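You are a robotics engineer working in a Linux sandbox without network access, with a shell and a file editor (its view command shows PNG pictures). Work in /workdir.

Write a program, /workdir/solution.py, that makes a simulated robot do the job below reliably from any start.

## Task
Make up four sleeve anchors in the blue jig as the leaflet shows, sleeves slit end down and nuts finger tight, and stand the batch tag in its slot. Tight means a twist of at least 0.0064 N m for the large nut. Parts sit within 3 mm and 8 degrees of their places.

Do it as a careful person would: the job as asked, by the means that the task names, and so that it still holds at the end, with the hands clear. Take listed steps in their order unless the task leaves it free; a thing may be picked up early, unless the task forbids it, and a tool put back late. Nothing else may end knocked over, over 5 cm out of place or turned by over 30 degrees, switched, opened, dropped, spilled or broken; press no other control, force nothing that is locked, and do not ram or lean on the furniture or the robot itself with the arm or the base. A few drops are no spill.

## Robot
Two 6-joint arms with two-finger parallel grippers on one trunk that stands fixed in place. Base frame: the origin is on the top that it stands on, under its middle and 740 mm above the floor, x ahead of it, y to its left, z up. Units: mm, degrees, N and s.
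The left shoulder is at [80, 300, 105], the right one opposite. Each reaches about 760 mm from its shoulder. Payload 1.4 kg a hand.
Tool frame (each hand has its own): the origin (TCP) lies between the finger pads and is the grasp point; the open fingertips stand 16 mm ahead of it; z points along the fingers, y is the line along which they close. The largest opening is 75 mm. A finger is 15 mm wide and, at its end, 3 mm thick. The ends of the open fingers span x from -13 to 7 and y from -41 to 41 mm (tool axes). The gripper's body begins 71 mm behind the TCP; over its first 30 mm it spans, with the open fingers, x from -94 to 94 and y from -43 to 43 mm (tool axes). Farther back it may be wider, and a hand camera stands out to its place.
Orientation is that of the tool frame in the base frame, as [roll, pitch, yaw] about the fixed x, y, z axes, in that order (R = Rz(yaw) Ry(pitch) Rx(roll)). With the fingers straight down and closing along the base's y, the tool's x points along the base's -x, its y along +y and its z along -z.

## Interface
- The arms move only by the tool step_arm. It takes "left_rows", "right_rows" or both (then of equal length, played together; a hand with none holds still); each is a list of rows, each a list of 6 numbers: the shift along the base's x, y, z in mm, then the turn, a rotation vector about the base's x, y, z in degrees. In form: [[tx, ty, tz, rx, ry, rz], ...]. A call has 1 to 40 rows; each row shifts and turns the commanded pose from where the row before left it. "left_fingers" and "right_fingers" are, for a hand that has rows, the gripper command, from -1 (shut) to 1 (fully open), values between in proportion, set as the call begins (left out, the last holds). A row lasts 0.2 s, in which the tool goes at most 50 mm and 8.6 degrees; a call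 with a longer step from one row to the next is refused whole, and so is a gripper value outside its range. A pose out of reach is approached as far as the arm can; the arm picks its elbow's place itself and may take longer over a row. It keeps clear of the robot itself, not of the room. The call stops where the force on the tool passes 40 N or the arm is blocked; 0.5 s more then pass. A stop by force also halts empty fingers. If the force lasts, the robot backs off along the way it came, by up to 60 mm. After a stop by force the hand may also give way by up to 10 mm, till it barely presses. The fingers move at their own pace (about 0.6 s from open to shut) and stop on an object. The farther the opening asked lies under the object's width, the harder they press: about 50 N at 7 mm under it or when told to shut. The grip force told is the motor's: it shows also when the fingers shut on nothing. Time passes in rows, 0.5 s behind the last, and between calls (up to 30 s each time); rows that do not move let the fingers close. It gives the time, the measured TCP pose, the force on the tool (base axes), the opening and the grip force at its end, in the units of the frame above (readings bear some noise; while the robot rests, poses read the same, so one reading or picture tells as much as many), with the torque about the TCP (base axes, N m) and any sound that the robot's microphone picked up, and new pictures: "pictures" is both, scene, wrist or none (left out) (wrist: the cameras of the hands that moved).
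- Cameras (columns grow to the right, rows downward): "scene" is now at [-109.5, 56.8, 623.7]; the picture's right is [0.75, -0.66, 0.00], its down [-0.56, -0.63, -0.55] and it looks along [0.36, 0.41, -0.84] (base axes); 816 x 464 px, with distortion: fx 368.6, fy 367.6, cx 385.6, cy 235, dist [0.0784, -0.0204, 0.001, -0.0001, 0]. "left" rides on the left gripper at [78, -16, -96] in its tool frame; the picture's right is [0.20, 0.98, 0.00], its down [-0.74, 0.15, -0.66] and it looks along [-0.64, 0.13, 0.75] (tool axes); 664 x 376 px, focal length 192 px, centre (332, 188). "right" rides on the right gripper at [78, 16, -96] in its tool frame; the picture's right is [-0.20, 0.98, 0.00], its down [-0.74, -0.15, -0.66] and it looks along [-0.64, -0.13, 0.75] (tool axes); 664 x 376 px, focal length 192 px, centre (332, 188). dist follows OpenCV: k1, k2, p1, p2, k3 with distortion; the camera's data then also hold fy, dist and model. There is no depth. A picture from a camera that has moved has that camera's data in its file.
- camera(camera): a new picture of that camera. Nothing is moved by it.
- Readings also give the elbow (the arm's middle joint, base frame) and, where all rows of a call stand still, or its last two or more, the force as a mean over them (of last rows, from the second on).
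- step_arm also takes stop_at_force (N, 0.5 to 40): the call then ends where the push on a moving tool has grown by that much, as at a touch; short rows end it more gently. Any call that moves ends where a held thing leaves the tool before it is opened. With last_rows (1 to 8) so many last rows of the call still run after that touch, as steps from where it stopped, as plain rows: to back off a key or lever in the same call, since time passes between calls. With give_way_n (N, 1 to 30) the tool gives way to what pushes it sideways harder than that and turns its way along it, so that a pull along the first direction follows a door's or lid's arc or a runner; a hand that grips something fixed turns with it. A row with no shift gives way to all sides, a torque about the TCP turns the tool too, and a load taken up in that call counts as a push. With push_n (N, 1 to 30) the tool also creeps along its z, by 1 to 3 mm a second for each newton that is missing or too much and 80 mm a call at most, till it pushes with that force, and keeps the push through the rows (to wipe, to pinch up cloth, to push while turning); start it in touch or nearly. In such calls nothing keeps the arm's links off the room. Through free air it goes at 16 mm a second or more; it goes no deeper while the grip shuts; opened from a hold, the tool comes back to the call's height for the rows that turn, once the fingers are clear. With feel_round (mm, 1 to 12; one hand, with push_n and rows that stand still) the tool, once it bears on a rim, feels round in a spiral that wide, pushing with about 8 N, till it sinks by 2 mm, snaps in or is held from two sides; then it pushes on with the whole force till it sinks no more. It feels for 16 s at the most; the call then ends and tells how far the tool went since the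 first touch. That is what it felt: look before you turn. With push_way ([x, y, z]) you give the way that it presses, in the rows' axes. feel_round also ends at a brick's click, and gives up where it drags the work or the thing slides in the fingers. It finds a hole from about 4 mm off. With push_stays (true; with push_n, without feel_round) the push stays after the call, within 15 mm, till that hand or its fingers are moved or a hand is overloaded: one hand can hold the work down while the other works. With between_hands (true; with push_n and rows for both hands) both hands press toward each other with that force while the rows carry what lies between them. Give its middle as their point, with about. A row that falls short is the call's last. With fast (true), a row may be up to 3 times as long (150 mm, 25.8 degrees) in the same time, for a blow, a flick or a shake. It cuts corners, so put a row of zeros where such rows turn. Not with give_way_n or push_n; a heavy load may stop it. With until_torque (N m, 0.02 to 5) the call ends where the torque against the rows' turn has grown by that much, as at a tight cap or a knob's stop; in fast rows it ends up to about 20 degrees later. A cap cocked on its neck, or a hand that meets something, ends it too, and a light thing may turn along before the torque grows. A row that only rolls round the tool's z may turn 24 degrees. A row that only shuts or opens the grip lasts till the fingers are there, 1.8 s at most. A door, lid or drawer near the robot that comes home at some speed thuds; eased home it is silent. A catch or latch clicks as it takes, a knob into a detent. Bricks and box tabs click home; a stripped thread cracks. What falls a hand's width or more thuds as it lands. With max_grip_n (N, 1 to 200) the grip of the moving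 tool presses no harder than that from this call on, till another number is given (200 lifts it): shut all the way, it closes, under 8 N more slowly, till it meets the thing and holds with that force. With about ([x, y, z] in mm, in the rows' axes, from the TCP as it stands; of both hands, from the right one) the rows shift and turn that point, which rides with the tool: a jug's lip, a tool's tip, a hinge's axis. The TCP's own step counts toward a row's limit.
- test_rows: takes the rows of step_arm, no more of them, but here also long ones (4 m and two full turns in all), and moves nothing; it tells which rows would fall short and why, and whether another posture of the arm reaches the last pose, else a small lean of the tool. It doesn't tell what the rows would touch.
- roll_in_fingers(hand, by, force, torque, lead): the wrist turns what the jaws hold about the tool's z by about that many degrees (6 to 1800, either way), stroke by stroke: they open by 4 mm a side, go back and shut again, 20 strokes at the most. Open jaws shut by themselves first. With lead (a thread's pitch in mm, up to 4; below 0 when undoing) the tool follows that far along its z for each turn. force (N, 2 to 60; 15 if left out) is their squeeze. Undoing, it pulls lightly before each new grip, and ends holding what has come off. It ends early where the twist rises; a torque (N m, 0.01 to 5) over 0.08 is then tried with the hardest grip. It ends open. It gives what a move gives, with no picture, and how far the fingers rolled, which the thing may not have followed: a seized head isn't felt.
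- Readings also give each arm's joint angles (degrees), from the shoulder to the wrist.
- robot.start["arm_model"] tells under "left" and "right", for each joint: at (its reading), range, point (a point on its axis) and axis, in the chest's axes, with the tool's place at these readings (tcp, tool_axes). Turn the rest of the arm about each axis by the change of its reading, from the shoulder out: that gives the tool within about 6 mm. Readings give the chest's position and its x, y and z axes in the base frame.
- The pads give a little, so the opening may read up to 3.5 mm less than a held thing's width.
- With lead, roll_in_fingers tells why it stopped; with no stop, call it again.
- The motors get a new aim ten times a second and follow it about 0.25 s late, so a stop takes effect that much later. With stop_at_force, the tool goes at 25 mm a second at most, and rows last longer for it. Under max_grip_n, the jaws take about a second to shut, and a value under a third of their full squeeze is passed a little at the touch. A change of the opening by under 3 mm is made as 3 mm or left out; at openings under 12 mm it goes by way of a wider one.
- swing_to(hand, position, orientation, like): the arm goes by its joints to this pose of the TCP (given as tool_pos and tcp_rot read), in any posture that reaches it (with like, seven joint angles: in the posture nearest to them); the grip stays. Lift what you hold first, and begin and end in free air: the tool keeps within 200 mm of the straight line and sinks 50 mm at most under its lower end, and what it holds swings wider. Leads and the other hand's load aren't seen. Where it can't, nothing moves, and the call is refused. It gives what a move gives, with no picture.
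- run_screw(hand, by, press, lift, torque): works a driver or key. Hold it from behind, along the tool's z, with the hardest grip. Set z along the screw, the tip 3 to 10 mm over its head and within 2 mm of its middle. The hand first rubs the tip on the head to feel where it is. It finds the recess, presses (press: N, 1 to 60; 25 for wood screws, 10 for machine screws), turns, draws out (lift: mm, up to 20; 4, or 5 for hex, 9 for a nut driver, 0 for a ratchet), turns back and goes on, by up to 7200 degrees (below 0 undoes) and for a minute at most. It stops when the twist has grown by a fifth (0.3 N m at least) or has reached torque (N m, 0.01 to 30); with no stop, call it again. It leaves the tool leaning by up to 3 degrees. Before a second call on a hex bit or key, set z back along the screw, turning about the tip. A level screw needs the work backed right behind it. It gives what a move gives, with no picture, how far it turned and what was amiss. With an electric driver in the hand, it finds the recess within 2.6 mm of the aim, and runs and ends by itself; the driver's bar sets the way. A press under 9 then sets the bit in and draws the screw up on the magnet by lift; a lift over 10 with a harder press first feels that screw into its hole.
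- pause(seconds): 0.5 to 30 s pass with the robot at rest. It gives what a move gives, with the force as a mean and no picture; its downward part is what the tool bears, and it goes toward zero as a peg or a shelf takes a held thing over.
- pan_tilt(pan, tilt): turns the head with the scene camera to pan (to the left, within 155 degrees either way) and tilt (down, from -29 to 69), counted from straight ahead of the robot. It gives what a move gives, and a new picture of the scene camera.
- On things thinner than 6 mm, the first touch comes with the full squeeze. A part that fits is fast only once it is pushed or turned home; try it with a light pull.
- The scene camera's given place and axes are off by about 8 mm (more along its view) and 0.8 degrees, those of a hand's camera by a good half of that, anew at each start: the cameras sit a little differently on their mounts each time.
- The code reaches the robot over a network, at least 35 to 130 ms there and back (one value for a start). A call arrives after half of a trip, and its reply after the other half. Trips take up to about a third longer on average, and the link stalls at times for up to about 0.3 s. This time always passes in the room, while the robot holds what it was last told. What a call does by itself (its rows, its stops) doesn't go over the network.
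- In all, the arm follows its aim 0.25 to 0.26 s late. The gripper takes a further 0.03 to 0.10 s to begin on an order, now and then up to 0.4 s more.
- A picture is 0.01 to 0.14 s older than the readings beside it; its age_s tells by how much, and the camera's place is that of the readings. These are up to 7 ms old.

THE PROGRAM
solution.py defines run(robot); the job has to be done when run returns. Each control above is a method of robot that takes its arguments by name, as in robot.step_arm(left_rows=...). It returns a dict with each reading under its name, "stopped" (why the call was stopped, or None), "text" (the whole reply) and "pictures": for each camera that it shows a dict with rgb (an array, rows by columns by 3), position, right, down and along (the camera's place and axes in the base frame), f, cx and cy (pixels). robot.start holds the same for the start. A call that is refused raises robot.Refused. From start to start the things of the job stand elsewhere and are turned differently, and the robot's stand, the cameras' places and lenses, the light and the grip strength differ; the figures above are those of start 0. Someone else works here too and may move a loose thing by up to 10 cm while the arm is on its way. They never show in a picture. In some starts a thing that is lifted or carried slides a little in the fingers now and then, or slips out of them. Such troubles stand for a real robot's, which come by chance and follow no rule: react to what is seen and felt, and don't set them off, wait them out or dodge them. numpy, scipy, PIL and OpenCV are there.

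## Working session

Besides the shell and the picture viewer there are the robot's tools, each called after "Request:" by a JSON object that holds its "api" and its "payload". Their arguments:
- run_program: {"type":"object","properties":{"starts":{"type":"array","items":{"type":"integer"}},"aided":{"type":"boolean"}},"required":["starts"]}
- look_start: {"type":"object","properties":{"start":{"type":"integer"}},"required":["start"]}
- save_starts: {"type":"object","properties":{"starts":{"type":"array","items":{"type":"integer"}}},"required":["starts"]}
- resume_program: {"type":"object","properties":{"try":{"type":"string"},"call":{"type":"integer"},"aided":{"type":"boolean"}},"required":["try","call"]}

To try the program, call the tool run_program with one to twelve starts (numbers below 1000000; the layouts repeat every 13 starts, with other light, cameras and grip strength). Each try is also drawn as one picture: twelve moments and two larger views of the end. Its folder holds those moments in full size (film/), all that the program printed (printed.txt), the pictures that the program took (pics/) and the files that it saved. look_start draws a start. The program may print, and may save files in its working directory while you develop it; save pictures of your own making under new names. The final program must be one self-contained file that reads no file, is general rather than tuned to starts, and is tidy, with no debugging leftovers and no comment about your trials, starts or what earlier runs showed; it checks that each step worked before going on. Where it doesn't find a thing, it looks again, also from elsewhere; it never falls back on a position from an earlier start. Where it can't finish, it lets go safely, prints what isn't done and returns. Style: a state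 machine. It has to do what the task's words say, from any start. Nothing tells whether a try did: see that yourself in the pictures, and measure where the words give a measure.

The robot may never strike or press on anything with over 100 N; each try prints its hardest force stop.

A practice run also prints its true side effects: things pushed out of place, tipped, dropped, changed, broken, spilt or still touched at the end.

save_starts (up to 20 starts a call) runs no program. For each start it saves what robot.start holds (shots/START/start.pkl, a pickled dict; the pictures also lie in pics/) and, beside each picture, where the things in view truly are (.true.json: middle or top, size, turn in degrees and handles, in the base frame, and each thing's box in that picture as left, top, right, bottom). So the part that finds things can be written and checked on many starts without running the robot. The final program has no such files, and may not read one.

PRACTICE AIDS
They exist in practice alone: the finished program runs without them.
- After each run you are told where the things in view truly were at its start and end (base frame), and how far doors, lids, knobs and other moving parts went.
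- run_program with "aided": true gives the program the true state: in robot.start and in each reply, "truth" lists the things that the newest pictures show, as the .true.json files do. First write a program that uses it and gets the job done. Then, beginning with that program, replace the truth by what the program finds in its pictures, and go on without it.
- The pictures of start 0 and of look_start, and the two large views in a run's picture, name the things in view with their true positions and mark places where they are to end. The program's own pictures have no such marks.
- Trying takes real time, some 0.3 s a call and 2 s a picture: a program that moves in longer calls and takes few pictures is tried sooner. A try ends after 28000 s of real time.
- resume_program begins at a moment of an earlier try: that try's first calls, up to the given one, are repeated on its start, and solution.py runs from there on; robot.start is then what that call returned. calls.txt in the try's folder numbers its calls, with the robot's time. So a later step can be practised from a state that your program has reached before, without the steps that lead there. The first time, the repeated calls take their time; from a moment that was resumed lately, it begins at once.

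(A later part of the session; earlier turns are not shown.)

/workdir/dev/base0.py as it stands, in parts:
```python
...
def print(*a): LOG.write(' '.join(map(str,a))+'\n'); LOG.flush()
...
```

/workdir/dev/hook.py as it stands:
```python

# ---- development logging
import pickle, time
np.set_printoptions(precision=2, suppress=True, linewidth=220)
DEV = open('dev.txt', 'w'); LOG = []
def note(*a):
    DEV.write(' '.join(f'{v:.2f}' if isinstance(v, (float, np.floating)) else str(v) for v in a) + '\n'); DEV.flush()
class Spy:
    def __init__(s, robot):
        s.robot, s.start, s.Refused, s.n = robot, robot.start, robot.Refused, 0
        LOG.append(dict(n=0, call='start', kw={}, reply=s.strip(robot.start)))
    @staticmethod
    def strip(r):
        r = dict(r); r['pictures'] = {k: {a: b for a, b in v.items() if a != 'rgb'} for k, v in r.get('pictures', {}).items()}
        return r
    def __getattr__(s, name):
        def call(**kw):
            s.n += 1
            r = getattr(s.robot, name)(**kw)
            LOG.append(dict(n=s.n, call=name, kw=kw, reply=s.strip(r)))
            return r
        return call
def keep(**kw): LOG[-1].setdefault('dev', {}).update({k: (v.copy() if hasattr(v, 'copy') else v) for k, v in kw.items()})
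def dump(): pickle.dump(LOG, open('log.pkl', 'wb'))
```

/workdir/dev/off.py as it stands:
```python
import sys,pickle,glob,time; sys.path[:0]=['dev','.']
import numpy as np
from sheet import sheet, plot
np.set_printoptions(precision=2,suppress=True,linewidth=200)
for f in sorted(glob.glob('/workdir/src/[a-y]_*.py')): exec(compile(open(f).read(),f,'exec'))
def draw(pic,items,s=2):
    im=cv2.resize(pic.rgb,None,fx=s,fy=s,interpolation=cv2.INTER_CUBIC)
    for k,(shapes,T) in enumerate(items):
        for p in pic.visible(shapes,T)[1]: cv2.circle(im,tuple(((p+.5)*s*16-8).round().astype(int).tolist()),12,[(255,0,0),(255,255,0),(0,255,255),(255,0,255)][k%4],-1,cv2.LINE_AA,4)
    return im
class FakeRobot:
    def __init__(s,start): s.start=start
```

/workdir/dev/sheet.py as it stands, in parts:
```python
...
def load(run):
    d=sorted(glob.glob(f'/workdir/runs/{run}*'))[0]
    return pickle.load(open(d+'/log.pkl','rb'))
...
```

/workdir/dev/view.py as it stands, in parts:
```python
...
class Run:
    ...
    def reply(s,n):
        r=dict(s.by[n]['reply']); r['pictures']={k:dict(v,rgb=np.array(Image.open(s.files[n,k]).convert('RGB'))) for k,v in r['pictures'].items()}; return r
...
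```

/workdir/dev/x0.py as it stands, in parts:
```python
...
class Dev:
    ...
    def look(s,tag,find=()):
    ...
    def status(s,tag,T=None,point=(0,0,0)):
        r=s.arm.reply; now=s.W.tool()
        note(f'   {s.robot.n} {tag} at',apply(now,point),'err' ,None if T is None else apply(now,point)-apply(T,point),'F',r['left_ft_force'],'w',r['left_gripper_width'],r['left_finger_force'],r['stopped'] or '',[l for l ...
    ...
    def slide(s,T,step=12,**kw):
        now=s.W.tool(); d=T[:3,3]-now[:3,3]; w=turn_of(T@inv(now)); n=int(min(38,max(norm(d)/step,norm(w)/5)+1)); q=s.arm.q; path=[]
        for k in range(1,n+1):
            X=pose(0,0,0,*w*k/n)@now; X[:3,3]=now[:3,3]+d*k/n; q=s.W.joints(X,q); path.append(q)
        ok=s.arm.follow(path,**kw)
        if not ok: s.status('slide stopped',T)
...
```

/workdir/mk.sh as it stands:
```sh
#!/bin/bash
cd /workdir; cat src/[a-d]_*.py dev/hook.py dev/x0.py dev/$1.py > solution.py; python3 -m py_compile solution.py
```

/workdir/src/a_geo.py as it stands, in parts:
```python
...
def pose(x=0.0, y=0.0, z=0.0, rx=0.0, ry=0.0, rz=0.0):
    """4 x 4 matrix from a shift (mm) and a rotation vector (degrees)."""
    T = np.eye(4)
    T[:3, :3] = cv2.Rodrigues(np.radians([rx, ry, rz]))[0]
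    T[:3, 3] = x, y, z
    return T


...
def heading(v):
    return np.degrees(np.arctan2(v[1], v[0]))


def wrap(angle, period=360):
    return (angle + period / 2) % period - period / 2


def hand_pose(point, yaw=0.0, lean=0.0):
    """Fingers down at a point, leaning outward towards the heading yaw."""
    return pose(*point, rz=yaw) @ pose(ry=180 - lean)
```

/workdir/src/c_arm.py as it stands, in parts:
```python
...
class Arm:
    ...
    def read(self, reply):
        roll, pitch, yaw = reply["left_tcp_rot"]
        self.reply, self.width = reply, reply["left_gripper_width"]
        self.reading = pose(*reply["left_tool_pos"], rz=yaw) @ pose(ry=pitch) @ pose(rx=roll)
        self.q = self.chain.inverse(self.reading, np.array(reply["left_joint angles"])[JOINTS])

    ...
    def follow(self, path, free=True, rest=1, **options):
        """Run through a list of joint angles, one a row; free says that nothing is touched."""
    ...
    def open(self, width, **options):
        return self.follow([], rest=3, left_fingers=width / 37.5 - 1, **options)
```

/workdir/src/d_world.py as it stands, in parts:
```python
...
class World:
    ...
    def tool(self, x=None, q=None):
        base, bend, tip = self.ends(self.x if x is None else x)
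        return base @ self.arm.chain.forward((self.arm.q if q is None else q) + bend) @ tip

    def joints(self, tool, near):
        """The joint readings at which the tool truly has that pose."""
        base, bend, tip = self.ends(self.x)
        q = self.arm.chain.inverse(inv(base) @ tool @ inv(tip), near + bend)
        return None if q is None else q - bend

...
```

```bash
cd /workdir; grep -v -E "^  \[" runs/010_start1/dev.txt | cut -c1-170 | awk '/^bolt .* 3/,/^sleeve/{next} /^washer .* 3/{s=1} /^nut/{s=0} !s' | head -150
```

```text
bolt 0 -> 1
   settle [1.2, 1.3, 0.6, 0.9, 0.7, 1.2]
   18 gripped at [176.48 -17.09  77.33] err [-0.3   0.05  1.33] F [0.2, 0.6, 1.1] w 10.50 51.60  
     truth [ 0.44  5.17 -0.25] 0 115.00
     truth [0.3  4.94 0.45] 0 115.00
     truth [-2.83  3.86  0.01] 0 -145.00
     truth [-1.48  4.03 -0.18] 0 -144.00
     truth [-2.14  3.5  -0.58] 1 -146.00
   settle [0.6, 1.3, 0.9, 0.3]
     truth [-1.41  3.86 -0.04] 0 -147.00
   settle [0.3]
   29 down 37 at [217.78 277.54  38.17] err [ 1.27 -0.44  1.17] F [0.6, 1.2, 0.4] w 10.50 51.00  
   30 down 35 at [215.54 278.97  33.92] err [-0.97  0.99 -1.08] F [-0.1, -1.3, 1.8] w 10.50 51.20  
   31 down 33 at [216.6  277.67  33.85] err [ 0.09 -0.31  0.85] F [-0.2, 1.3, -0.1] w 10.50 51.20  
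   32 down 30 at [216.18 278.06  29.82] err [-0.33  0.08 -0.18] F [0.8, 0.9, 0.7] w 10.50 51.40  
   33 down 27 at [216.64 278.01  26.56] err [ 0.13  0.03 -0.44] F [0.5, -1.2, 1.2] w 10.50 50.20  
     truth [-1.73  3.85 -0.52] 0 -147.00
   35 down 22 at [217.06 277.61  22.03] err [ 0.47 -0.39  0.03] F [0.1, -0.8, 0.7] w 10.50 50.60  
   36 down 14 at [217.08 277.85  14.73] err [ 0.49 -0.15  0.73] F [0.7, -1.0, 0.8] w 10.50 51.40  
   37 down 10 at [216.11 277.71  10.42] err [-0.48 -0.29  0.42] F [-1.0, -0.3, 0.2] w 10.50 51.10  
   38 down 6 at [216.15 277.42   7.83] err [-0.44 -0.58  1.83] F [0.0, 0.1, 3.7] w 10.50 50.60  
   39 down 3 at [216.28 277.93   7.73] err [-0.32 -0.07  4.73] F [-1.9, -0.8, 8.2] w 10.50 51.90  
     truth [-2.67  3.85 -0.22] 0 -146.00
     truth {'name': 'long anchor bolt', 'centre': [214.0, 282.0, 58.0], 'size': [16.0, 16.0, 100.0], 'yaw': -146.0, 'tilt': 0, 'foot_top_z': [8.0, 108.0]}
   settle [0.9, 0.6]
   83 gripped at [200.04 -71.9   55.51] err [-0.27  0.24  1.51] F [0.2, 1.1, 2.3] w 15.10 51.00  
     truth [ 2.    5.2  -0.04] 1 115.00
     truth [ 0.7   5.72 -0.31] 0 114.00
     truth [-2.13  3.61 -0.45] 0 -147.00
     truth [-2.48  3.62  0.05] 1 -149.00
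   settle [2.4, 0.8, 0.1]
     truth [-1.61  4.15 -0.45] 0 -149.00
   settle [0.2]
   92 down 110 at [216.58 277.97 109.94] err [ 0.05 -0.01 -0.06] F [0.8, -0.6, 1.1] w 15.10 50.80  
   93 down 108 at [216.32 277.63 107.35] err [-0.2  -0.35 -0.65] F [0.6, -1.1, 0.1] w 15.10 50.90  
   94 down 106 at [215.99 278.25 105.81] err [-0.54  0.28 -0.19] F [0.9, 0.6, 1.3] w 15.10 51.00  
   95 down 103 at [216.54 277.58 103.04] err [ 0.01 -0.39  0.04] F [1.2, -1.5, 1.9] w 15.10 51.60  
   96 down 100 at [216.61 278.5   99.93] err [ 0.08  0.53 -0.07] F [0.4, -0.8, 1.1] w 15.30 51.10  
     truth [-1.85  3.83  0.07] 0 -149.00
   98 down 34 at [217.1  276.56  33.95] err [ 0.53 -1.41 -0.05] F [-0.1, 0.1, 0.7] w 15.10 51.40  
   99 down 26 at [216.99 277.74  25.53] err [ 0.43 -0.23 -0.47] F [0.0, -1.2, 1.3] w 15.10 51.10  
   100 down 22 at [216.18 277.39  21.61] err [-0.39 -0.58 -0.39] F [0.0, 0.0, 0.8] w 15.10 51.20  
   101 down 18 at [216.49 277.4   19.41] err [-0.08 -0.57  1.41] F [-1.0, 0.4, 4.1] w 15.10 51.00  
   102 down 15 at [216.61 277.77  19.33] err [ 0.05 -0.2   4.33] F [-0.6, -0.5, 6.7] w 15.10 50.80  
     truth [-1.79  4.08 -0.69] 0 -149.00
     truth {'name': 'long slit sleeve', 'centre': [215.0, 282.0, 57.0], 'size': [16.0, 16.0, 76.0], 'yaw': -149.0, 'tilt': 0, 'foot_top_z': [19.0, 95.0]}
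sleeve 1 -> 3
   settle [0.9, 0.9, 0.7, 1.2, 0.7, 1.2]
   117 gripped at [253.48 -48.91  55.04] err [ 0.85 -0.21  1.04] F [-0.4, 1.7, -1.5] w 15.10 50.90  
     truth [0.11 4.54 0.16] 1 150.00
     truth [ 0.45  5.65 -0.45] 0 150.00
     truth [-3.04  3.46 -0.7 ] 0 -91.00
     truth [-2.74  3.7  -0.18] 0 -85.00
   settle [0.3]
     truth [-2.39  4.1  -0.32] 0 -85.00
   settle [0.5, 0.5, 0.0]
   126 down 110 at [216.6  389.46 108.79] err [-1.12 -0.6  -1.21] F [1.0, 0.0, 1.3] w 15.30 51.50  
   127 down 108 at [217.85 390.36 106.71] err [ 0.13  0.3  -1.29] F [1.2, 0.5, 2.2] w 15.10 51.40  
   128 down 106 at [217.31 389.47 105.01] err [-0.41 -0.59 -0.99] F [1.3, 0.2, 1.0] w 15.10 51.20  
   129 down 103 at [217.11 389.9  101.7 ] err [-0.61 -0.16 -1.3 ] F [2.6, 0.1, 2.2] w 15.10 50.60  
   130 down 100 at [217.31 389.27  99.41] err [-0.41 -0.78 -0.59] F [2.1, -0.4, 1.9] w 15.10 50.90  
     truth [-2.51  3.42 -0.46] 0 -85.00
   132 down 34 at [217.06 390.02  34.97] err [-0.7  -0.03  0.97] F [-0.4, 0.2, 0.1] w 15.10 50.80  
   133 down 26 at [217.53 389.69  25.56] err [-0.23 -0.36 -0.44] F [0.2, 0.8, 1.3] w 15.10 51.30  
   134 down 22 at [217.07 390.4   20.96] err [-0.69  0.35 -1.04] F [-0.3, 0.1, 0.3] w 15.10 51.30  
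   135 down 18 at [217.98 389.58  19.25] err [ 0.22 -0.47  1.25] F [0.6, 0.8, 4.2] w 15.30 51.90  
   136 down 15 at [217.5  390.24  19.26] err [-0.26  0.19  4.26] F [0.3, 0.1, 8.1] w 15.30 50.80  
     truth [-2.76  3.93 -0.26] 0 -85.00
     truth {'name': 'long slit sleeve', 'centre': [215.0, 394.0, 57.0], 'size': [16.0, 16.0, 76.0], 'yaw': -85.0, 'tilt': 0, 'foot_top_z': [19.0, 95.0]}
washer 0 -> 1
   settle [0.6, 0.3]
   146 gripped at [193.46 554.4   32.17] err [0.61 0.29 0.17] F [0.4, 1.0, 2.2] w 21.80 51.20  
     truth [-5.24  1.63 -0.41] 0 88.00
     truth [-5.09  1.26  0.02] 0 88.00
     truth [-3.05  4.48 -0.3 ] 1 19.00
     truth [-2.97  4.2  -0.4 ] 1 17.00
   settle [0.9, 0.4]
     truth [-3.11  4.16 -1.35] 1 17.00
   settle [0.3]
   154 down 110 at [216.84 278.36 109.41] err [-0.1   0.33 -0.59] F [-1.7, -1.4, 0.0] w 21.30 50.60  
   155 down 108 at [217.11 278.37 108.18] err [0.17 0.35 0.18] F [1.4, -0.9, 1.5] w 21.30 51.00  
   156 down 106 at [217.73 277.86 106.2 ] err [ 0.78 -0.17  0.2 ] F [0.8, 0.5, 1.1] w 21.30 50.90  
   157 down 103 at [217.74 277.98 102.99] err [ 0.8  -0.05 -0.01] F [1.6, 0.5, 0.5] w 21.30 50.80  
   158 down 100 at [217.9  277.88 100.64] err [ 0.95 -0.15  0.64] F [0.7, -0.6, 1.0] w 21.30 50.70  
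     truth [-3.81  4.22 -1.  ] 1 17.00
   160 down 98 at [217.61 277.89  98.53] err [ 0.64 -0.14  0.53] F [2.1, -0.7, 1.3] w 21.30 50.40  
   161 down 94 at [217.41 277.7   95.53] err [ 0.44 -0.33  1.53] F [1.2, -1.1, 2.9] w 21.30 51.00  
   162 down 91 at [217.43 278.11  95.13] err [0.46 0.08 4.13] F [0.8, -1.6, 5.2] w 21.30 50.60  
     truth [-3.33  3.99 -0.57] 1 17.00
     truth {'name': 'large washer', 'centre': [214.0, 282.0, 96.0], 'size': [24.0, 24.0, 2.0], 'yaw': 17.0, 'tilt': 0, 'foot_top_z': [94.0, 97.0]}
nut 0 -> 1
   settle [1.0, 1.1, 0.7, 0.7, 0.9, 0.8]
   206 gripped at [190.09 609.21  31.51] err [-0.44  0.01  0.01] F [0.1, 1.3, 1.8] w 20.70 51.00  
     LOST
     LOST
     LOST
     LOST
   settle [1.0, 0.3]
     LOST
   settle [0.5, 0.4, 0.5, 0.1]
   217 down 110 at [217.54 277.68 109.62] err [ 0.41 -0.25 -0.38] F [0.6, 0.7, 1.3] w 20.70 51.10  
   218 down 108 at [217.8  278.4  109.13] err [0.67 0.47 1.13] F [1.8, -0.8, 1.8] w 20.70 51.00  
   219 down 106 at [217.33 277.76 108.06] err [ 0.2  -0.18  2.06] F [2.2, -0.2, 3.6] w 20.70 51.10  
   220 down 103 at [217.32 277.79 107.94] err [ 0.18 -0.14  4.94] F [1.8, 0.9, 8.1] w 20.70 51.20  
   221 down 100 at [217.43 277.98 107.75] err [0.3  0.05 7.75] F [2.6, -0.4, 10.5] w 20.70 51.00  
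     LOST
time: 378.4 | left_t []
   223 rolled at [217.21 278.34 126.28] err None F [0.4, -0.2, -0.8] w 33.20 0.10 the twist at the wrist rose to the torque asked for 
     truth None
time: 423.5 | left_t []
   225 rolled at [220.46 278.78 120.74] err None F [0.6, 0.3, 1.0] w 74.50 0.10 the twist at the wrist rose to the torque asked for 
     truth {'name': 'large nut', 'centre': [215.0, 282.0, 112.0], 'size': [19.0, 22.0, 10.0], 'yaw': -5.0, 'tilt': 0, 'foot_top_z': [107.0, 117.0]}
time: 502.4 | left_t []
   227 rolled at [217.24 281.91 111.13] err None F [0.2, -0.7, 0.9] w 74.90 0.00  
     truth {'name': 'large nut', 'centre': [215.0, 282.0, 113.0], 'size': [19.0, 22.0, 10.0], 'yaw': 1.0, 'tilt': 0, 'foot_top_z': [108.0, 118.0]}
     truth {'name': 'large nut', 'centre': [215.0, 282.0, 113.0], 'size': [19.0, 22.0, 10.0], 'yaw': 1.0, 'tilt': 0, 'foot_top_z': [108.0, 118.0]}
nut 1 -> 3
   !! margin -3.67 [-58.29  32.65  56.53  91.67  92.69  -0.77] [247.26 611.92 150.  ]
   232 swing stopped at [239.15 304.76 162.85] err [  -8.12 -307.17   12.85] F [-1.7, -1.7, -1.5] w 37.00 0.10  ['left hand out of reach, approached as far as the arm can
   settle [0.2, 0.2]
   237 gripped at [246.14 611.6   31.36] err [-0.01 -0.27 -0.14] F [0.3, 0.3, 2.8] w 20.70 50.80  
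     truth [-5.53  3.19 -0.32] 1 119.00
   239 slide stopped at [249.87 616.36 137.38] err [ 3.75  4.75 -9.95] F [-1.5, -1.0, -1.5] w 20.70 50.90  ['left hand out of reach, approached as far as the arm can: row
     truth [-5.11  3.57 -0.45] 1 119.00
     truth [-3.55  4.79 -0.11] 0 83.00
     truth [-3.75  4.03 -1.01] 0 90.00
   settle [0.9, 0.8, 0.8, 0.9]
     truth [-3.76  3.71 -0.67] 0 90.00
   settle [0.8, 1.3, 0.5, 0.4]
   251 down 110 at [218.27 389.81 110.38] err [-0.08 -0.04  0.38] F [1.0, -1.1, 1.5] w 20.70 51.20  
   252 down 108 at [218.5  390.12 109.48] err [0.15 0.27 1.48] F [2.0, 0.3, 2.1] w 20.70 51.50  
   253 down 106 at [218.81 390.21 107.98] err [0.46 0.36 1.98] F [0.5, 0.6, 3.7] w 20.70 51.00  
   254 down 103 at [218.26 390.22 108.06] err [-0.09  0.37  5.06] F [1.0, 0.0, 4.8] w 20.70 51.00  
   255 down 100 at [218.62 389.73 107.85] err [ 0.28 -0.12  7.85] F [2.2, 2.0, 9.4] w 20.70 50.90  
     truth [-4.12  4.21  0.1 ] 1 90.00
time: 559.2 | left_t []
   257 rolled at [217.79 389.89 125.74] err None F [0.0, -0.4, 0.2] w 33.30 0.10 the twist at the wrist rose to the torque asked for 
     truth {'name': 'large nut', 'centre': [215.0, 394.0, 113.0], 'size': [19.0, 22.0, 10.0], 'yaw': 62.0, 'tilt': 0, 'foot_top_z': [108.0, 118.0]}
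time: 597.5 | left_t []
   259 rolled at [218.94 390.77 122.86] err None F [-0.4, 0.6, -0.5] w 75.00 0.10 the twist at the wrist rose to the torque asked for 
     truth {'name': 'large nut', 'centre': [215.0, 394.0, 113.0], 'size': [19.0, 22.0, 10.0], 'yaw': 50.0, 'tilt': 0, 'foot_top_z': [108.0, 118.0]}
time: 615.0 | left_t []
   261 rolled at [218.6  389.79 123.03] err None F [0.6, -0.8, -0.1] w 33.20 0.10 the twist at the wrist rose to the torque asked for 
     truth {'name': 'large nut', 'centre': [215.0, 394.0, 112.0], 'size': [19.0, 22.0, 10.0], 'yaw': 22.0, 'tilt': 0, 'foot_top_z': [107.0, 117.0]}
     truth {'name': 'large nut', 'centre': [215.0, 394.0, 112.0], 'size': [19.0, 22.0, 10.0], 'yaw': 22.0, 'tilt': 0, 'foot_top_z': [107.0, 117.0]}
```

```bash
cd /workdir; python3 - <<'E'
exec(open('dev/off.py').read())
L=pickle.load(open('runs/010_start1/log.pkl','rb'))
for d in L:
    if d['call']=='roll_in_fingers':
        r=d['reply']; print(d['n'],d['kw'],[l for l in r['text'].split('\n') if not l.startswith(('left_','right_','chest','head'))],r['left_joint angles'],r['left_wrist_torque'],[k for k in r if k not in L[5]['reply']])
E
python3 dev/view.py 010 "[n for n in R.looks() if 140<n<169 or 200<n<230]" "(260,100,140,130)" 2.28
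```

```text
223 {'hand': 'left', 'by': 720, 'lead': 1.75, 'torque': 0.03} ['time: 378.4', 'fingers rolled: 27.0', 'strokes: 2', 'stopped: the twist at the wrist rose to the torque asked for'] [12.9, -15.9, 0.0, 118.6, 78.3, 91.2, -22.9] [0.04, -0.02, 0.0] ['fingers rolled', 'strokes']
225 {'hand': 'left', 'by': 1800, 'lead': 1.75, 'torque': 0.03} ['time: 423.5', 'fingers rolled: 27.0', 'strokes: 2', 'stopped: the twist at the wrist rose to the torque asked for'] [16.7, -17.4, 0.0, 120.7, 77.8, 91.2, -43.0] [0.01, 0.01, -0.01] ['fingers rolled', 'strokes']
227 {'hand': 'left', 'by': 720, 'lead': 1.75, 'torque': 0.03} ['time: 502.4', 'fingers rolled: 3.0', 'strokes: 3'] [21.2, -25.8, 0.0, 128.0, 79.0, 91.0, -88.9] [0.03, 0.0, 0.01] ['fingers rolled', 'strokes']
257 {'hand': 'left', 'by': 720, 'lead': 1.75, 'torque': 0.03} ['time: 559.2', 'fingers rolled: 27.0', 'strokes: 2', 'stopped: the twist at the wrist rose to the torque asked for'] [-24.1, -10.9, 0.0, 114.8, 77.0, 92.3, -22.6] [0.01, -0.02, -0.04] ['fingers rolled', 'strokes']
259 {'hand': 'left', 'by': 1800, 'lead': 1.75, 'torque': 0.03} ['time: 597.5', 'fingers rolled: 11.0', 'strokes: 2', 'stopped: the twist at the wrist rose to the torque asked for'] [-22.9, -11.3, 0.0, 115.7, 76.5, 92.0, -30.2] [0.02, 0.02, 0.03] ['fingers rolled', 'strokes']
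261 {'hand': 'left', 'by': 720, 'lead': 1.75, 'torque': 0.03} ['time: 615.0', 'fingers rolled: 27.0', 'strokes: 2', 'stopped: the twist at the wrist rose to the torque asked for'] [-19.0, -14.2, 0.0, 117.9, 77.2, 91.7, -53.1] [-0.02, -0.01, 0.0] ['fingers rolled', 'strokes']
```

View /workdir/tmp/a.png

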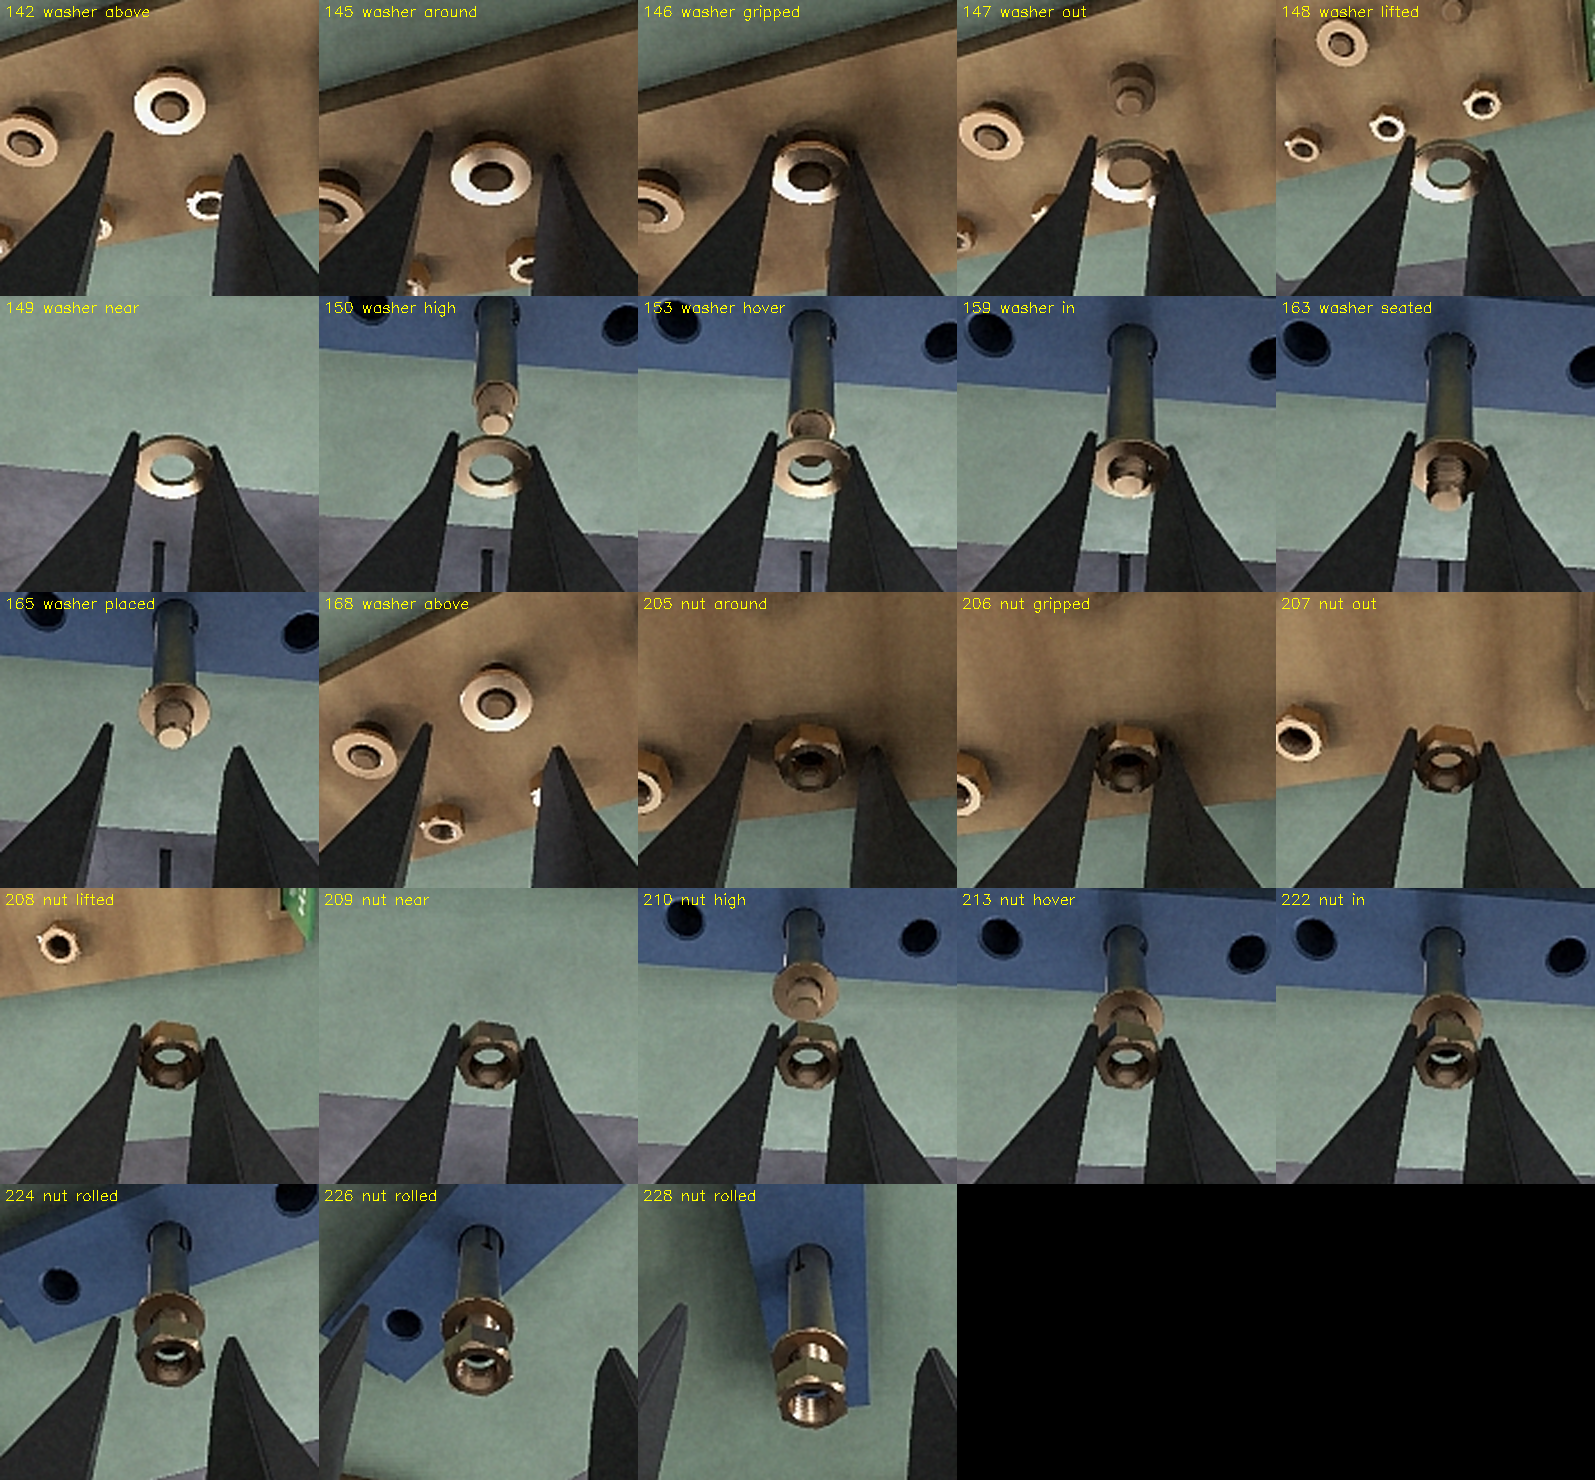

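```bash
cd /workdir; sed -n '219,227p' runs/010_start1/calls.txt; cat >> dev/x0.py <<'E'
def resumed(robot,run,n):
    L=pickle.load(open(f'/workdir/runs/{run}/log.pkl','rb')); spy=Spy(robot); st=dict(robot.start); s0=dict(L[0]['reply'])
    s0['pictures']={'left':dict(s0['pictures']['left'],rgb=np.full((376,664,3),100,np.uint8)+np.random.randint(0,9,(376,664,3)).astype(np.uint8))}; spy.start=s0
    D=Dev(spy); D.arm.read(st); D.arm.command=D.arm.q; d=[d for d in L if d['n']<=n and 'x' in d.get('dev',{})][-1]['dev']
    D.W.x,D.W.P=d['x'],d['P']; D.W.found={'hand','jig','rack','board'}; D.W.seen_from=D.arm.reading; LOG[0]['reply']=L[0]['reply']|{'pictures':{}}
    return D,d
NAMES={'bolt':'long anchor bolt','sleeve':'long slit sleeve','washer':'large washer','nut':'large nut','tag':'batch tag'}
def truth(D,kind,p):
    ts=[t for t in D.arm.reply.get('truth',[]) if t['name']==NAMES[kind]]
    t=min(ts,key=lambda t:norm(np.array(t['centre'])-p),default=None)
    return t if t is not None and norm(np.array(t['centre'])-p)<50 else None
def brief(t): return None if t is None else (t['centre'],t['yaw'],t['tilt'])
E
cat > dev/x3.py <<'E'

def run(robot):
    D,d=resumed(robot,'010_start1',222); W=D.W; D.made=[1,3]
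    try:
        D.slide(pose(z=1)@W.tool())
        for k,kw in enumerate([dict(by=720),dict(by=720),dict(by=1800)]):
            t0=time.time(); r=D.robot.roll_in_fingers(hand='left',lead=1.75,**kw); D.arm.read(r)
            note(kw,[l for l in r['text'].split('\n') if not l.startswith(('left_','right_','chest','head'))],r['left_joint angles'],time.time()-t0); D.status('rolled')
            D.arm.command=D.arm.q+D.arm.sag; D.look('nut rolled'); note('     truth',[brief(truth(D,k,W.tool()[:3,3]-[0,0,30])) for k in ('nut','bolt','washer')])
    finally: dump()
E
./mk.sh x3
```

```text
219 363.2 s step_arm
220 364.0 s step_arm
221 364.8 s step_arm
222 365.6 s step_arm
223 378.4 s roll_in_fingers
224 379.2 s step_arm
225 423.5 s roll_in_fingers
226 424.3 s step_arm
227 502.4 s roll_in_fingers
```

Request:
{"api": "resume_program", "payload": {"try": "010_start1", "call": 222, "aided": true}}

```text
start 1: the program ran to its end; ended at 562 s after 7 calls; force stops 0; side effects: none; picture: runs/011_start1/film.png
truly, at the start (base frame, mm): long anchor bolt middle [330.0, 58.0, 58.0], turned 115.0 degrees; long slit sleeve middle [355.0, 3.0, 46.0], turned 125.0 degrees; large washer middle [356.0, 565.0, 24.0], turned 93.0 degrees; long anchor bolt middle [280.0, 34.0, 58.0], turned 115.0 degrees; long slit sleeve middle [305.0, -20.0, 46.0], turned 90.0 degrees; large washer middle [300.0, 562.0, 24.0], turned 93.0 degrees; long anchor bolt middle [229.0, 11.0, 58.0], turned 115.0 degrees; long slit sleeve middle [254.0, -44.0, 46.0], turned 150.0 degrees; large washer middle [244.0, 560.0, 24.0], turned 93.0 degrees; long anchor bolt middle [178.0, -12.0, 58.0], turned 115.0 degrees; long slit sleeve middle [203.0, -67.0, 46.0], turned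 115.0 degrees; large washer middle [188.0, 557.0, 24.0], turned 93.0 degrees; batch tag middle [129.0, 582.0, 42.0], turned 93.0 degrees; large nut middle [353.0, 621.0, 19.0], turned 93.0 degrees; large nut middle [297.0, 618.0, 19.0], turned 106.0 degrees; large nut middle [241.0, 615.0, 19.0], turned 119.0 degrees
truly, at the end (base frame, mm): long anchor bolt middle [331.0, 58.0, 58.0], turned 114.0 degrees; long slit sleeve middle [355.0, 3.0, 46.0], turned 124.0 degrees; long anchor bolt middle [280.0, 34.0, 58.0], turned 114.0 degrees; long slit sleeve middle [304.0, -20.0, 46.0], turned 90.0 degrees; long anchor bolt middle [215.0, 394.0, 58.0], turned -121.0 degrees; long slit sleeve middle [215.0, 394.0, 57.0], turned -85.0 degrees; large washer middle [215.0, 394.0, 96.0], turned 68.0 degrees; long anchor bolt middle [215.0, 282.0, 58.0], turned -149.0 degrees; long slit sleeve middle [215.0, 282.0, 57.0], turned -162.0 degrees; large washer middle [215.0, 282.0, 96.0], turned 19.0 degrees; large nut middle [215.0, 282.0, 112.0], turned -61.0 degrees; red box middle [215.0, -280.0, 21.0], turned -176.0 degrees; counter tray right front ear middle [307.0, -474.0, 2.0], turned to 0.0 degrees (shut 90.0, open 0.0); counter tray right inner wall middle [215.0, -406.0, 2.0], turned to 0.0 degrees (shut 90.0, open 0.0); counter tray right wall top middle [215.0, -438.0, 2.0], turned to 0.0 degrees (shut 90.0, open 0.0); counter tray right outer wall middle [215.0, -470.0, 2.0], turned to 0.0 degrees (shut 90.0, open 0.0)
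truly, parts that move: counter tray right front ear turns from 90 (shut) to 0 (open) degrees: 0 at the start, 0 to 0 on the way, 0 at the end; counter tray right inner wall turns from 90 (shut) to 0 (open) degrees: 0 at the start, 0 to 0 on the way, 0 at the end; counter tray right wall top turns from 90 (shut) to 0 (open) degrees: 0 at the start, 0 to 0 on the way, 0 at the end; counter tray right outer wall turns from 90 (shut) to 0 (open) degrees: 0 at the start, 0 to 0 on the way, 0 at the end
```

```bash
cd /workdir; cat $(ls -d runs/* | tail -1)/dev.txt | cut -c1-250
```

```text
{'by': 720} ['time: 431.8', 'fingers rolled: 253.0', 'strokes: 4'] [24.1, -26.8, 0.0, 130.1, 78.6, 91.0, -96.8] 55.67
   2 rolled at [215.74 273.95 104.93] err None F [0.4, -0.7, 0.4] w 74.60 0.00  
  [3] nut rolled: h87 j74/130 r51/152 shift [-0.21  0.01 -0.09] [-0.52 -0.18 -0.06]
     truth [([215.0, 282.0, 112.0], -58.0, 0), ([215.0, 282.0, 58.0], -146.0, 0), ([215.0, 282.0, 96.0], -129.0, 0)]
{'by': 720} ['time: 495.7', 'fingers rolled: 31.0', 'strokes: 2'] [22.1, -31.2, 0.0, 133.8, 78.7, 91.2, -114.2] 56.56
   4 rolled at [211.93 277.86  97.11] err None F [0.2, -1.5, 0.6] w 75.00 0.10  
  [5] nut rolled: h87 j58/167 r67/328 shift [-0.12  0.02 -0.08] [-0.31 -0.31  0.07]
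     truth [([215.0, 282.0, 112.0], -59.0, 0), ([215.0, 282.0, 58.0], -147.0, 0), ([215.0, 282.0, 96.0], 179.0, 0)]
{'by': 1800} ['time: 561.1', 'fingers rolled: 161.0', 'strokes: 3'] [22.6, -33.3, 0.0, 135.3, 78.8, 91.4, -117.8] 59.37
   6 rolled at [208.29 276.85  95.46] err None F [0.7, -1.5, 0.9] w 74.90 0.10  
  [7] nut rolled: h86 j58/189 r65/402 shift [-0.06 -0.06 -0.13] [-0.03 -0.07 -0.07]
     truth [([215.0, 282.0, 112.0], -61.0, 0), ([215.0, 282.0, 58.0], -149.0, 0), ([215.0, 282.0, 96.0], 19.0, 0)]
```

```bash
cd /workdir; cat > dev/x3.py <<'E'

def run(robot):
    D,d=resumed(robot,'010_start1',222); W=D.W; D.made=[1,3]; A=D.arm
    try:
        axis=W.tool()[:3,3].copy(); yaw=heading(-W.tool()[:2,0]); z=125.3; note(axis,yaw)
        def arc(y0,y1,z0,z1,step,**kw):
            n=int(np.ceil(abs(y1-y0)/step)); q=A.q; path=[]
            for k in range(1,n+1):
                q=W.joints(hand_pose([*axis[:2],z0+(z1-z0)*k/n],y0+(y1-y0)*k/n),q); path.append(q)
            t0=time.time(); A.follow(path,free=False,fast=True,**kw); r=A.reply; T=W.tool()
            note('  arc',y1,'at',T[:3,3]-[*axis[:2],0],'yaw err',wrap(heading(-T[:2,0])-y1),'F',r['left_ft_force'],'M',r['left_wrist_torque'],'w',A.width,r['left_finger_force'],r['stopped'] or '','t',r['time'],time.time()-t0,'reach' in r['text'],[l for l in r['text'].split('\n') if 'sound' in l])
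        def tr(): note('     truth',[brief(truth(D,k,W.tool()[:3,3]-[0,0,30])) for k in ('nut','bolt','washer')])
        end=-95; arc(yaw,end,z-3,z-3.5,12,pictures='wrist'); tr(); z-=.4; end=end-30+60
        last=-95
        for k in range(16):
            A.follow([],rest=1,left_fingers=30/37.5-1,free=False)
            arc(last,end+180-30*(k==0)*0-60*(end+180>100),z,z,22); start=end+180-60*(end+180>100)
            A.follow([],rest=2,left_fingers=-1,free=False); end=start-180; last=end
            arc(start,end,z-1,z-1.9,14,pictures='wrist'); tr()
            t=truth(D,'nut',W.tool()[:3,3]); z=t['centre'][2]+12 if t else z
    finally: dump()
E
./mk.sh x3
```

```text
(no output)
```

Request:
{"api": "resume_program", "payload": {"try": "010_start1", "call": 222, "aided": true}}

```text
start 1: the program ran to its end; ended at 503 s after 65 calls; force stops 0; side effects: batch washer is still touched; picture: runs/012_start1/film.png
truly, at the start (base frame, mm): long anchor bolt middle [330.0, 58.0, 58.0], turned 115.0 degrees; long slit sleeve middle [355.0, 3.0, 46.0], turned 125.0 degrees; large washer middle [356.0, 565.0, 24.0], turned 93.0 degrees; long anchor bolt middle [280.0, 34.0, 58.0], turned 115.0 degrees; long slit sleeve middle [305.0, -20.0, 46.0], turned 90.0 degrees; large washer middle [300.0, 562.0, 24.0], turned 93.0 degrees; long anchor bolt middle [229.0, 11.0, 58.0], turned 115.0 degrees; long slit sleeve middle [254.0, -44.0, 46.0], turned 150.0 degrees; large washer middle [244.0, 560.0, 24.0], turned 93.0 degrees; long anchor bolt middle [178.0, -12.0, 58.0], turned 115.0 degrees; long slit sleeve middle [203.0, -67.0, 46.0], turned 115.0 degrees; large washer middle [188.0, 557.0, 24.0], turned 93.0 degrees; batch tag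 middle [129.0, 582.0, 42.0], turned 93.0 degrees; large nut middle [353.0, 621.0, 19.0], turned 93.0 degrees; large nut middle [297.0, 618.0, 19.0], turned 106.0 degrees; large nut middle [241.0, 615.0, 19.0], turned 119.0 degrees
truly, at the end (base frame, mm): long anchor bolt middle [331.0, 58.0, 58.0], turned 114.0 degrees; long slit sleeve middle [355.0, 3.0, 46.0], turned 124.0 degrees; long anchor bolt middle [280.0, 34.0, 58.0], turned 114.0 degrees; long slit sleeve middle [304.0, -20.0, 46.0], turned 90.0 degrees; long anchor bolt middle [215.0, 394.0, 58.0], turned -121.0 degrees; long slit sleeve middle [215.0, 394.0, 57.0], turned -85.0 degrees; large washer middle [215.0, 394.0, 96.0], turned 68.0 degrees; long anchor bolt middle [214.0, 281.0, 58.0], turned -171.0 degrees; long slit sleeve middle [214.0, 281.0, 57.0], turned 158.0 degrees; large washer middle [212.0, 280.0, 96.0], turned -120.0 degrees; batch tag middle [129.0, 581.0, 42.0], turned 93.0 degrees; large nut middle [213.0, 280.0, 108.0], turned 79.0 degrees; red box middle [215.0, -280.0, 21.0], turned -176.0 degrees; counter tray right front ear middle [307.0, -474.0, 2.0], turned to 0.0 degrees (shut 90.0, open 0.0); counter tray right inner wall middle [215.0, -406.0, 2.0], turned to 0.0 degrees (shut 90.0, open 0.0); counter tray right wall top middle [215.0, -438.0, 2.0], turned to 0.0 degrees (shut 90.0, open 0.0)
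truly, parts that move: counter tray right front ear turns from 90 (shut) to 0 (open) degrees: 0 at the start, 0 to 0 on the way, 0 at the end; counter tray right inner wall turns from 90 (shut) to 0 (open) degrees: 0 at the start, 0 to 0 on the way, 0 at the end; counter tray right wall top turns from 90 (shut) to 0 (open) degrees: 0 at the start, 0 to 0 on the way, 0 at the end
```

```bash
cd /workdir; cat $(ls -d runs/* | tail -1)/dev.txt | cut -c1-200
```

```text
[217.14 278.08 125.97] -7.95
  arc -95 at [ -1.12   0.09 125.46] yaw err 0.05 F [-0.3, -0.8, 15.8] M [-0.18, 0.25, 0.04] w 20.70 50.30  t 368.20 5.05 False []
     truth [([213.0, 283.0, 112.0], -34.0, 1), ([214.0, 283.0, 58.0], -145.0, 1), ([213.0, 283.0, 96.0], 18.0, 1)]
  arc 55 at [ -0.6    1.31 114.68] yaw err 0.18 F [0.7, 0.9, -0.3] M [0.01, -0.07, 0.0] w 29.70 0.10  t 371.70 2.09 False []
  arc -125 at [  0.01  -0.71 114.43] yaw err 0.08 F [-0.7, -0.1, 0.4] M [-0.07, 0.02, 0.06] w 21.10 51.30  t 376.40 9.77 False []
     truth [([215.0, 282.0, 112.0], 160.0, 0), ([215.0, 282.0, 58.0], -148.0, 0), ([215.0, 282.0, 96.0], -147.0, 1)]
  arc 55 at [ -0.55   0.48 113.92] yaw err 0.17 F [1.0, -0.5, 1.2] M [0.02, 0.0, -0.05] w 30.10 0.10  t 380.10 2.06 False []
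  arc -125 at [ -0.2   -0.62 113.62] yaw err 0.28 F [1.0, -1.5, 2.8] M [0.0, -0.02, 0.01] w 22.50 50.90  t 384.70 7.99 False []
     truth [([214.0, 282.0, 111.0], 131.0, 1), ([215.0, 282.0, 58.0], -150.0, 1), ([214.0, 281.0, 96.0], 51.0, 1)]
  arc 55 at [  0.36   1.19 112.61] yaw err 0.48 F [1.6, -1.2, 0.9] M [0.01, 0.0, 0.01] w 29.50 0.00  t 388.40 1.93 False []
  arc -125 at [ -0.23  -2.21 112.83] yaw err 0.37 F [1.8, -0.7, 3.0] M [-0.05, 0.0, 0.03] w 22.70 51.50  t 393.10 8.23 False []
     truth [([215.0, 282.0, 111.0], 122.0, 0), ([215.0, 282.0, 58.0], -151.0, 0), ([215.0, 281.0, 96.0], -127.0, 1)]
  arc 55 at [ -0.83   1.32 112.44] yaw err 0.07 F [1.0, -0.5, 1.3] M [0.02, 0.01, -0.02] w 29.70 0.10  t 396.70 2.09 False []
  arc -125 at [ -0.59  -1.11 112.32] yaw err 0.48 F [0.2, -1.1, 2.4] M [-0.05, 0.02, 0.04] w 22.80 51.40  t 401.50 8.28 False []
     truth [([214.0, 282.0, 111.0], 118.0, 0), ([215.0, 282.0, 58.0], -152.0, 0), ([214.0, 282.0, 96.0], 58.0, 2)]
  arc 55 at [ -0.73   0.76 111.68] yaw err 0.18 F [3.0, -0.2, 1.5] M [0.02, -0.02, -0.02] w 29.80 0.00  t 405.40 2.28 False []
  arc -125 at [  0.3   -0.1  111.81] yaw err 0.09 F [1.9, -1.1, 3.7] M [0.0, -0.02, 0.03] w 21.10 50.90  t 410.10 8.10 False []
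     truth [([215.0, 282.0, 111.0], -25.0, 0), ([215.0, 282.0, 58.0], -152.0, 0), ([215.0, 282.0, 96.0], -102.0, 1)]
  arc 55 at [ -0.51   1.52 112.41] yaw err 0.17 F [1.9, -0.4, 1.7] M [0.0, -0.02, -0.03] w 30.20 0.10  t 413.70 1.91 False []
  arc -125 at [ -0.59  -0.9  111.91] yaw err -0.11 F [2.3, -1.1, 1.7] M [0.02, -0.08, 0.0] w 22.50 50.90  t 418.40 7.21 False []
     truth [([215.0, 282.0, 111.0], -50.0, 0), ([215.0, 282.0, 58.0], -153.0, 0), ([214.0, 282.0, 96.0], 91.0, 1)]
  arc 55 at [ -1.51   0.6  112.08] yaw err 0.18 F [0.5, -2.0, 0.0] M [0.05, -0.02, -0.03] w 30.50 0.00  t 422.10 1.94 False []
  arc -125 at [  0.15  -1.33 111.68] yaw err -0.01 F [0.9, -0.5, 2.8] M [0.01, -0.05, 0.04] w 22.70 51.30  t 426.70 7.83 False []
     truth [([215.0, 281.0, 111.0], -56.0, 0), ([215.0, 281.0, 58.0], -153.0, 0), ([214.0, 281.0, 96.0], -86.0, 1)]
  arc 55 at [ -1.51   1.41 112.2 ] yaw err 0.07 F [0.0, -1.2, 1.2] M [0.05, -0.01, -0.04] w 29.70 0.00  t 430.40 2.35 False []
  arc -125 at [  0.78  -0.51 111.6 ] yaw err 0.19 F [0.6, 0.2, 2.5] M [-0.01, 0.0, 0.02] w 22.70 51.20  t 435.00 7.45 False []
     truth [([215.0, 281.0, 110.0], -58.0, 0), ([215.0, 282.0, 58.0], -154.0, 0), ([215.0, 282.0, 96.0], 105.0, 1)]
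  arc 55 at [ -1.43   0.81 110.42] yaw err 0.07 F [1.0, -1.0, 1.2] M [0.03, -0.03, 0.0] w 29.70 0.10  t 438.70 1.77 False []
  arc -125 at [ -0.93  -1.51 110.29] yaw err -0.21 F [0.6, -1.9, 0.8] M [-0.01, -0.03, 0.06] w 22.30 50.90  t 443.60 8.16 False []
     truth [([214.0, 281.0, 110.0], -74.0, 1), ([215.0, 281.0, 58.0], -155.0, 1), ([214.0, 281.0, 96.0], -68.0, 0)]
  arc 55 at [ -1.03   0.31 110.22] yaw err 0.27 F [1.8, -1.8, 1.1] M [0.01, -0.03, 0.0] w 30.20 0.10  t 447.60 2.25 False []
  arc -125 at [ -1.07  -1.92 110.28] yaw err 0.09 F [1.5, -0.6, 1.2] M [-0.05, -0.03, 0.07] w 21.10 51.20  t 452.30 9.22 False []
     truth [([214.0, 281.0, 110.0], 100.0, 1), ([214.0, 282.0, 58.0], -162.0, 1), ([213.0, 281.0, 96.0], 123.0, 2)]
  arc 55 at [ -0.63   0.31 111.23] yaw err 0.17 F [1.4, -1.2, 1.3] M [0.03, -0.03, -0.04] w 30.20 0.10  t 456.20 2.05 False []
  arc -125 at [ -0.46  -1.81 110.5 ] yaw err 0.09 F [1.8, -1.8, 2.8] M [-0.02, 0.0, 0.01] w 22.50 51.50  t 460.90 7.61 False []
     truth [([214.0, 281.0, 109.0], 73.0, 1), ([215.0, 281.0, 58.0], -164.0, 1), ([214.0, 280.0, 96.0], -43.0, 1)]
  arc 55 at [ -1.66  -0.53 108.93] yaw err -0.03 F [0.9, -1.6, 1.1] M [0.05, -0.03, -0.02] w 29.50 0.00  t 464.60 1.98 False []
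  arc -125 at [ -0.79  -1.82 108.96] yaw err -0.30 F [0.3, -0.7, 2.1] M [-0.04, -0.02, 0.04] w 22.50 51.10  t 469.20 7.93 False []
     truth [([213.0, 280.0, 110.0], 66.0, 1), ([214.0, 281.0, 58.0], -164.0, 1), ([213.0, 280.0, 96.0], 154.0, 1)]
  arc 55 at [ -1.66  -0.44 110.6 ] yaw err -0.03 F [0.9, -0.6, 1.0] M [0.01, 0.01, -0.03] w 30.50 0.10  t 472.90 1.92 False []
  arc -125 at [ -0.97  -1.63 110.07] yaw err 0.19 F [2.0, -2.0, 2.1] M [-0.06, 0.02, 0.04] w 21.40 51.30  t 477.50 8.80 False []
     truth [([213.0, 280.0, 109.0], -78.0, 2), ([214.0, 281.0, 58.0], -167.0, 2), ([213.0, 280.0, 96.0], -14.0, 1)]
  arc 55 at [ -1.65  -0.51 109.43] yaw err -0.03 F [2.3, -1.4, 1.3] M [0.04, -0.03, -0.04] w 30.40 0.00  t 481.20 2.03 False []
  arc -125 at [ -1.27  -2.02 109.16] yaw err -0.30 F [1.3, -1.3, 2.1] M [-0.04, 0.02, -0.01] w 22.70 50.60  t 485.80 7.67 False []
     truth [([212.0, 278.0, 109.0], -90.0, 3), ([214.0, 280.0, 58.0], -168.0, 3), ([212.0, 279.0, 96.0], -173.0, 1)]
  arc 55 at [ -1.95  -0.44 108.9 ] yaw err -0.03 F [1.2, -0.5, 0.3] M [0.01, -0.02, 0.01] w 29.70 0.00  t 489.50 2.37 False []
  arc -125 at [ -0.91  -1.33 108.86] yaw err -0.10 F [0.2, 0.0, 2.1] M [-0.03, -0.01, 0.05] w 21.30 50.70  t 494.20 8.44 False []
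     truth [([213.0, 280.0, 108.0], 101.0, 2), ([214.0, 281.0, 58.0], -170.0, 2), ([213.0, 279.0, 96.0], 33.0, 1)]
  arc 55 at [ -1.28  -1.65 108.23] yaw err -0.13 F [0.8, -0.5, 1.8] M [0.05, -0.07, 0.02] w 30.20 0.10  t 497.80 2.44 False []
  arc -125 at [ -1.47  -1.12 108.05] yaw err 0.00 F [0.5, -0.5, 2.9] M [-0.01, 0.0, -0.01] w 22.70 51.00  t 502.50 8.85 False []
     truth [([213.0, 280.0, 108.0], 79.0, 2), ([214.0, 281.0, 58.0], -171.0, 2), ([212.0, 280.0, 96.0], -120.0, 2)]
```

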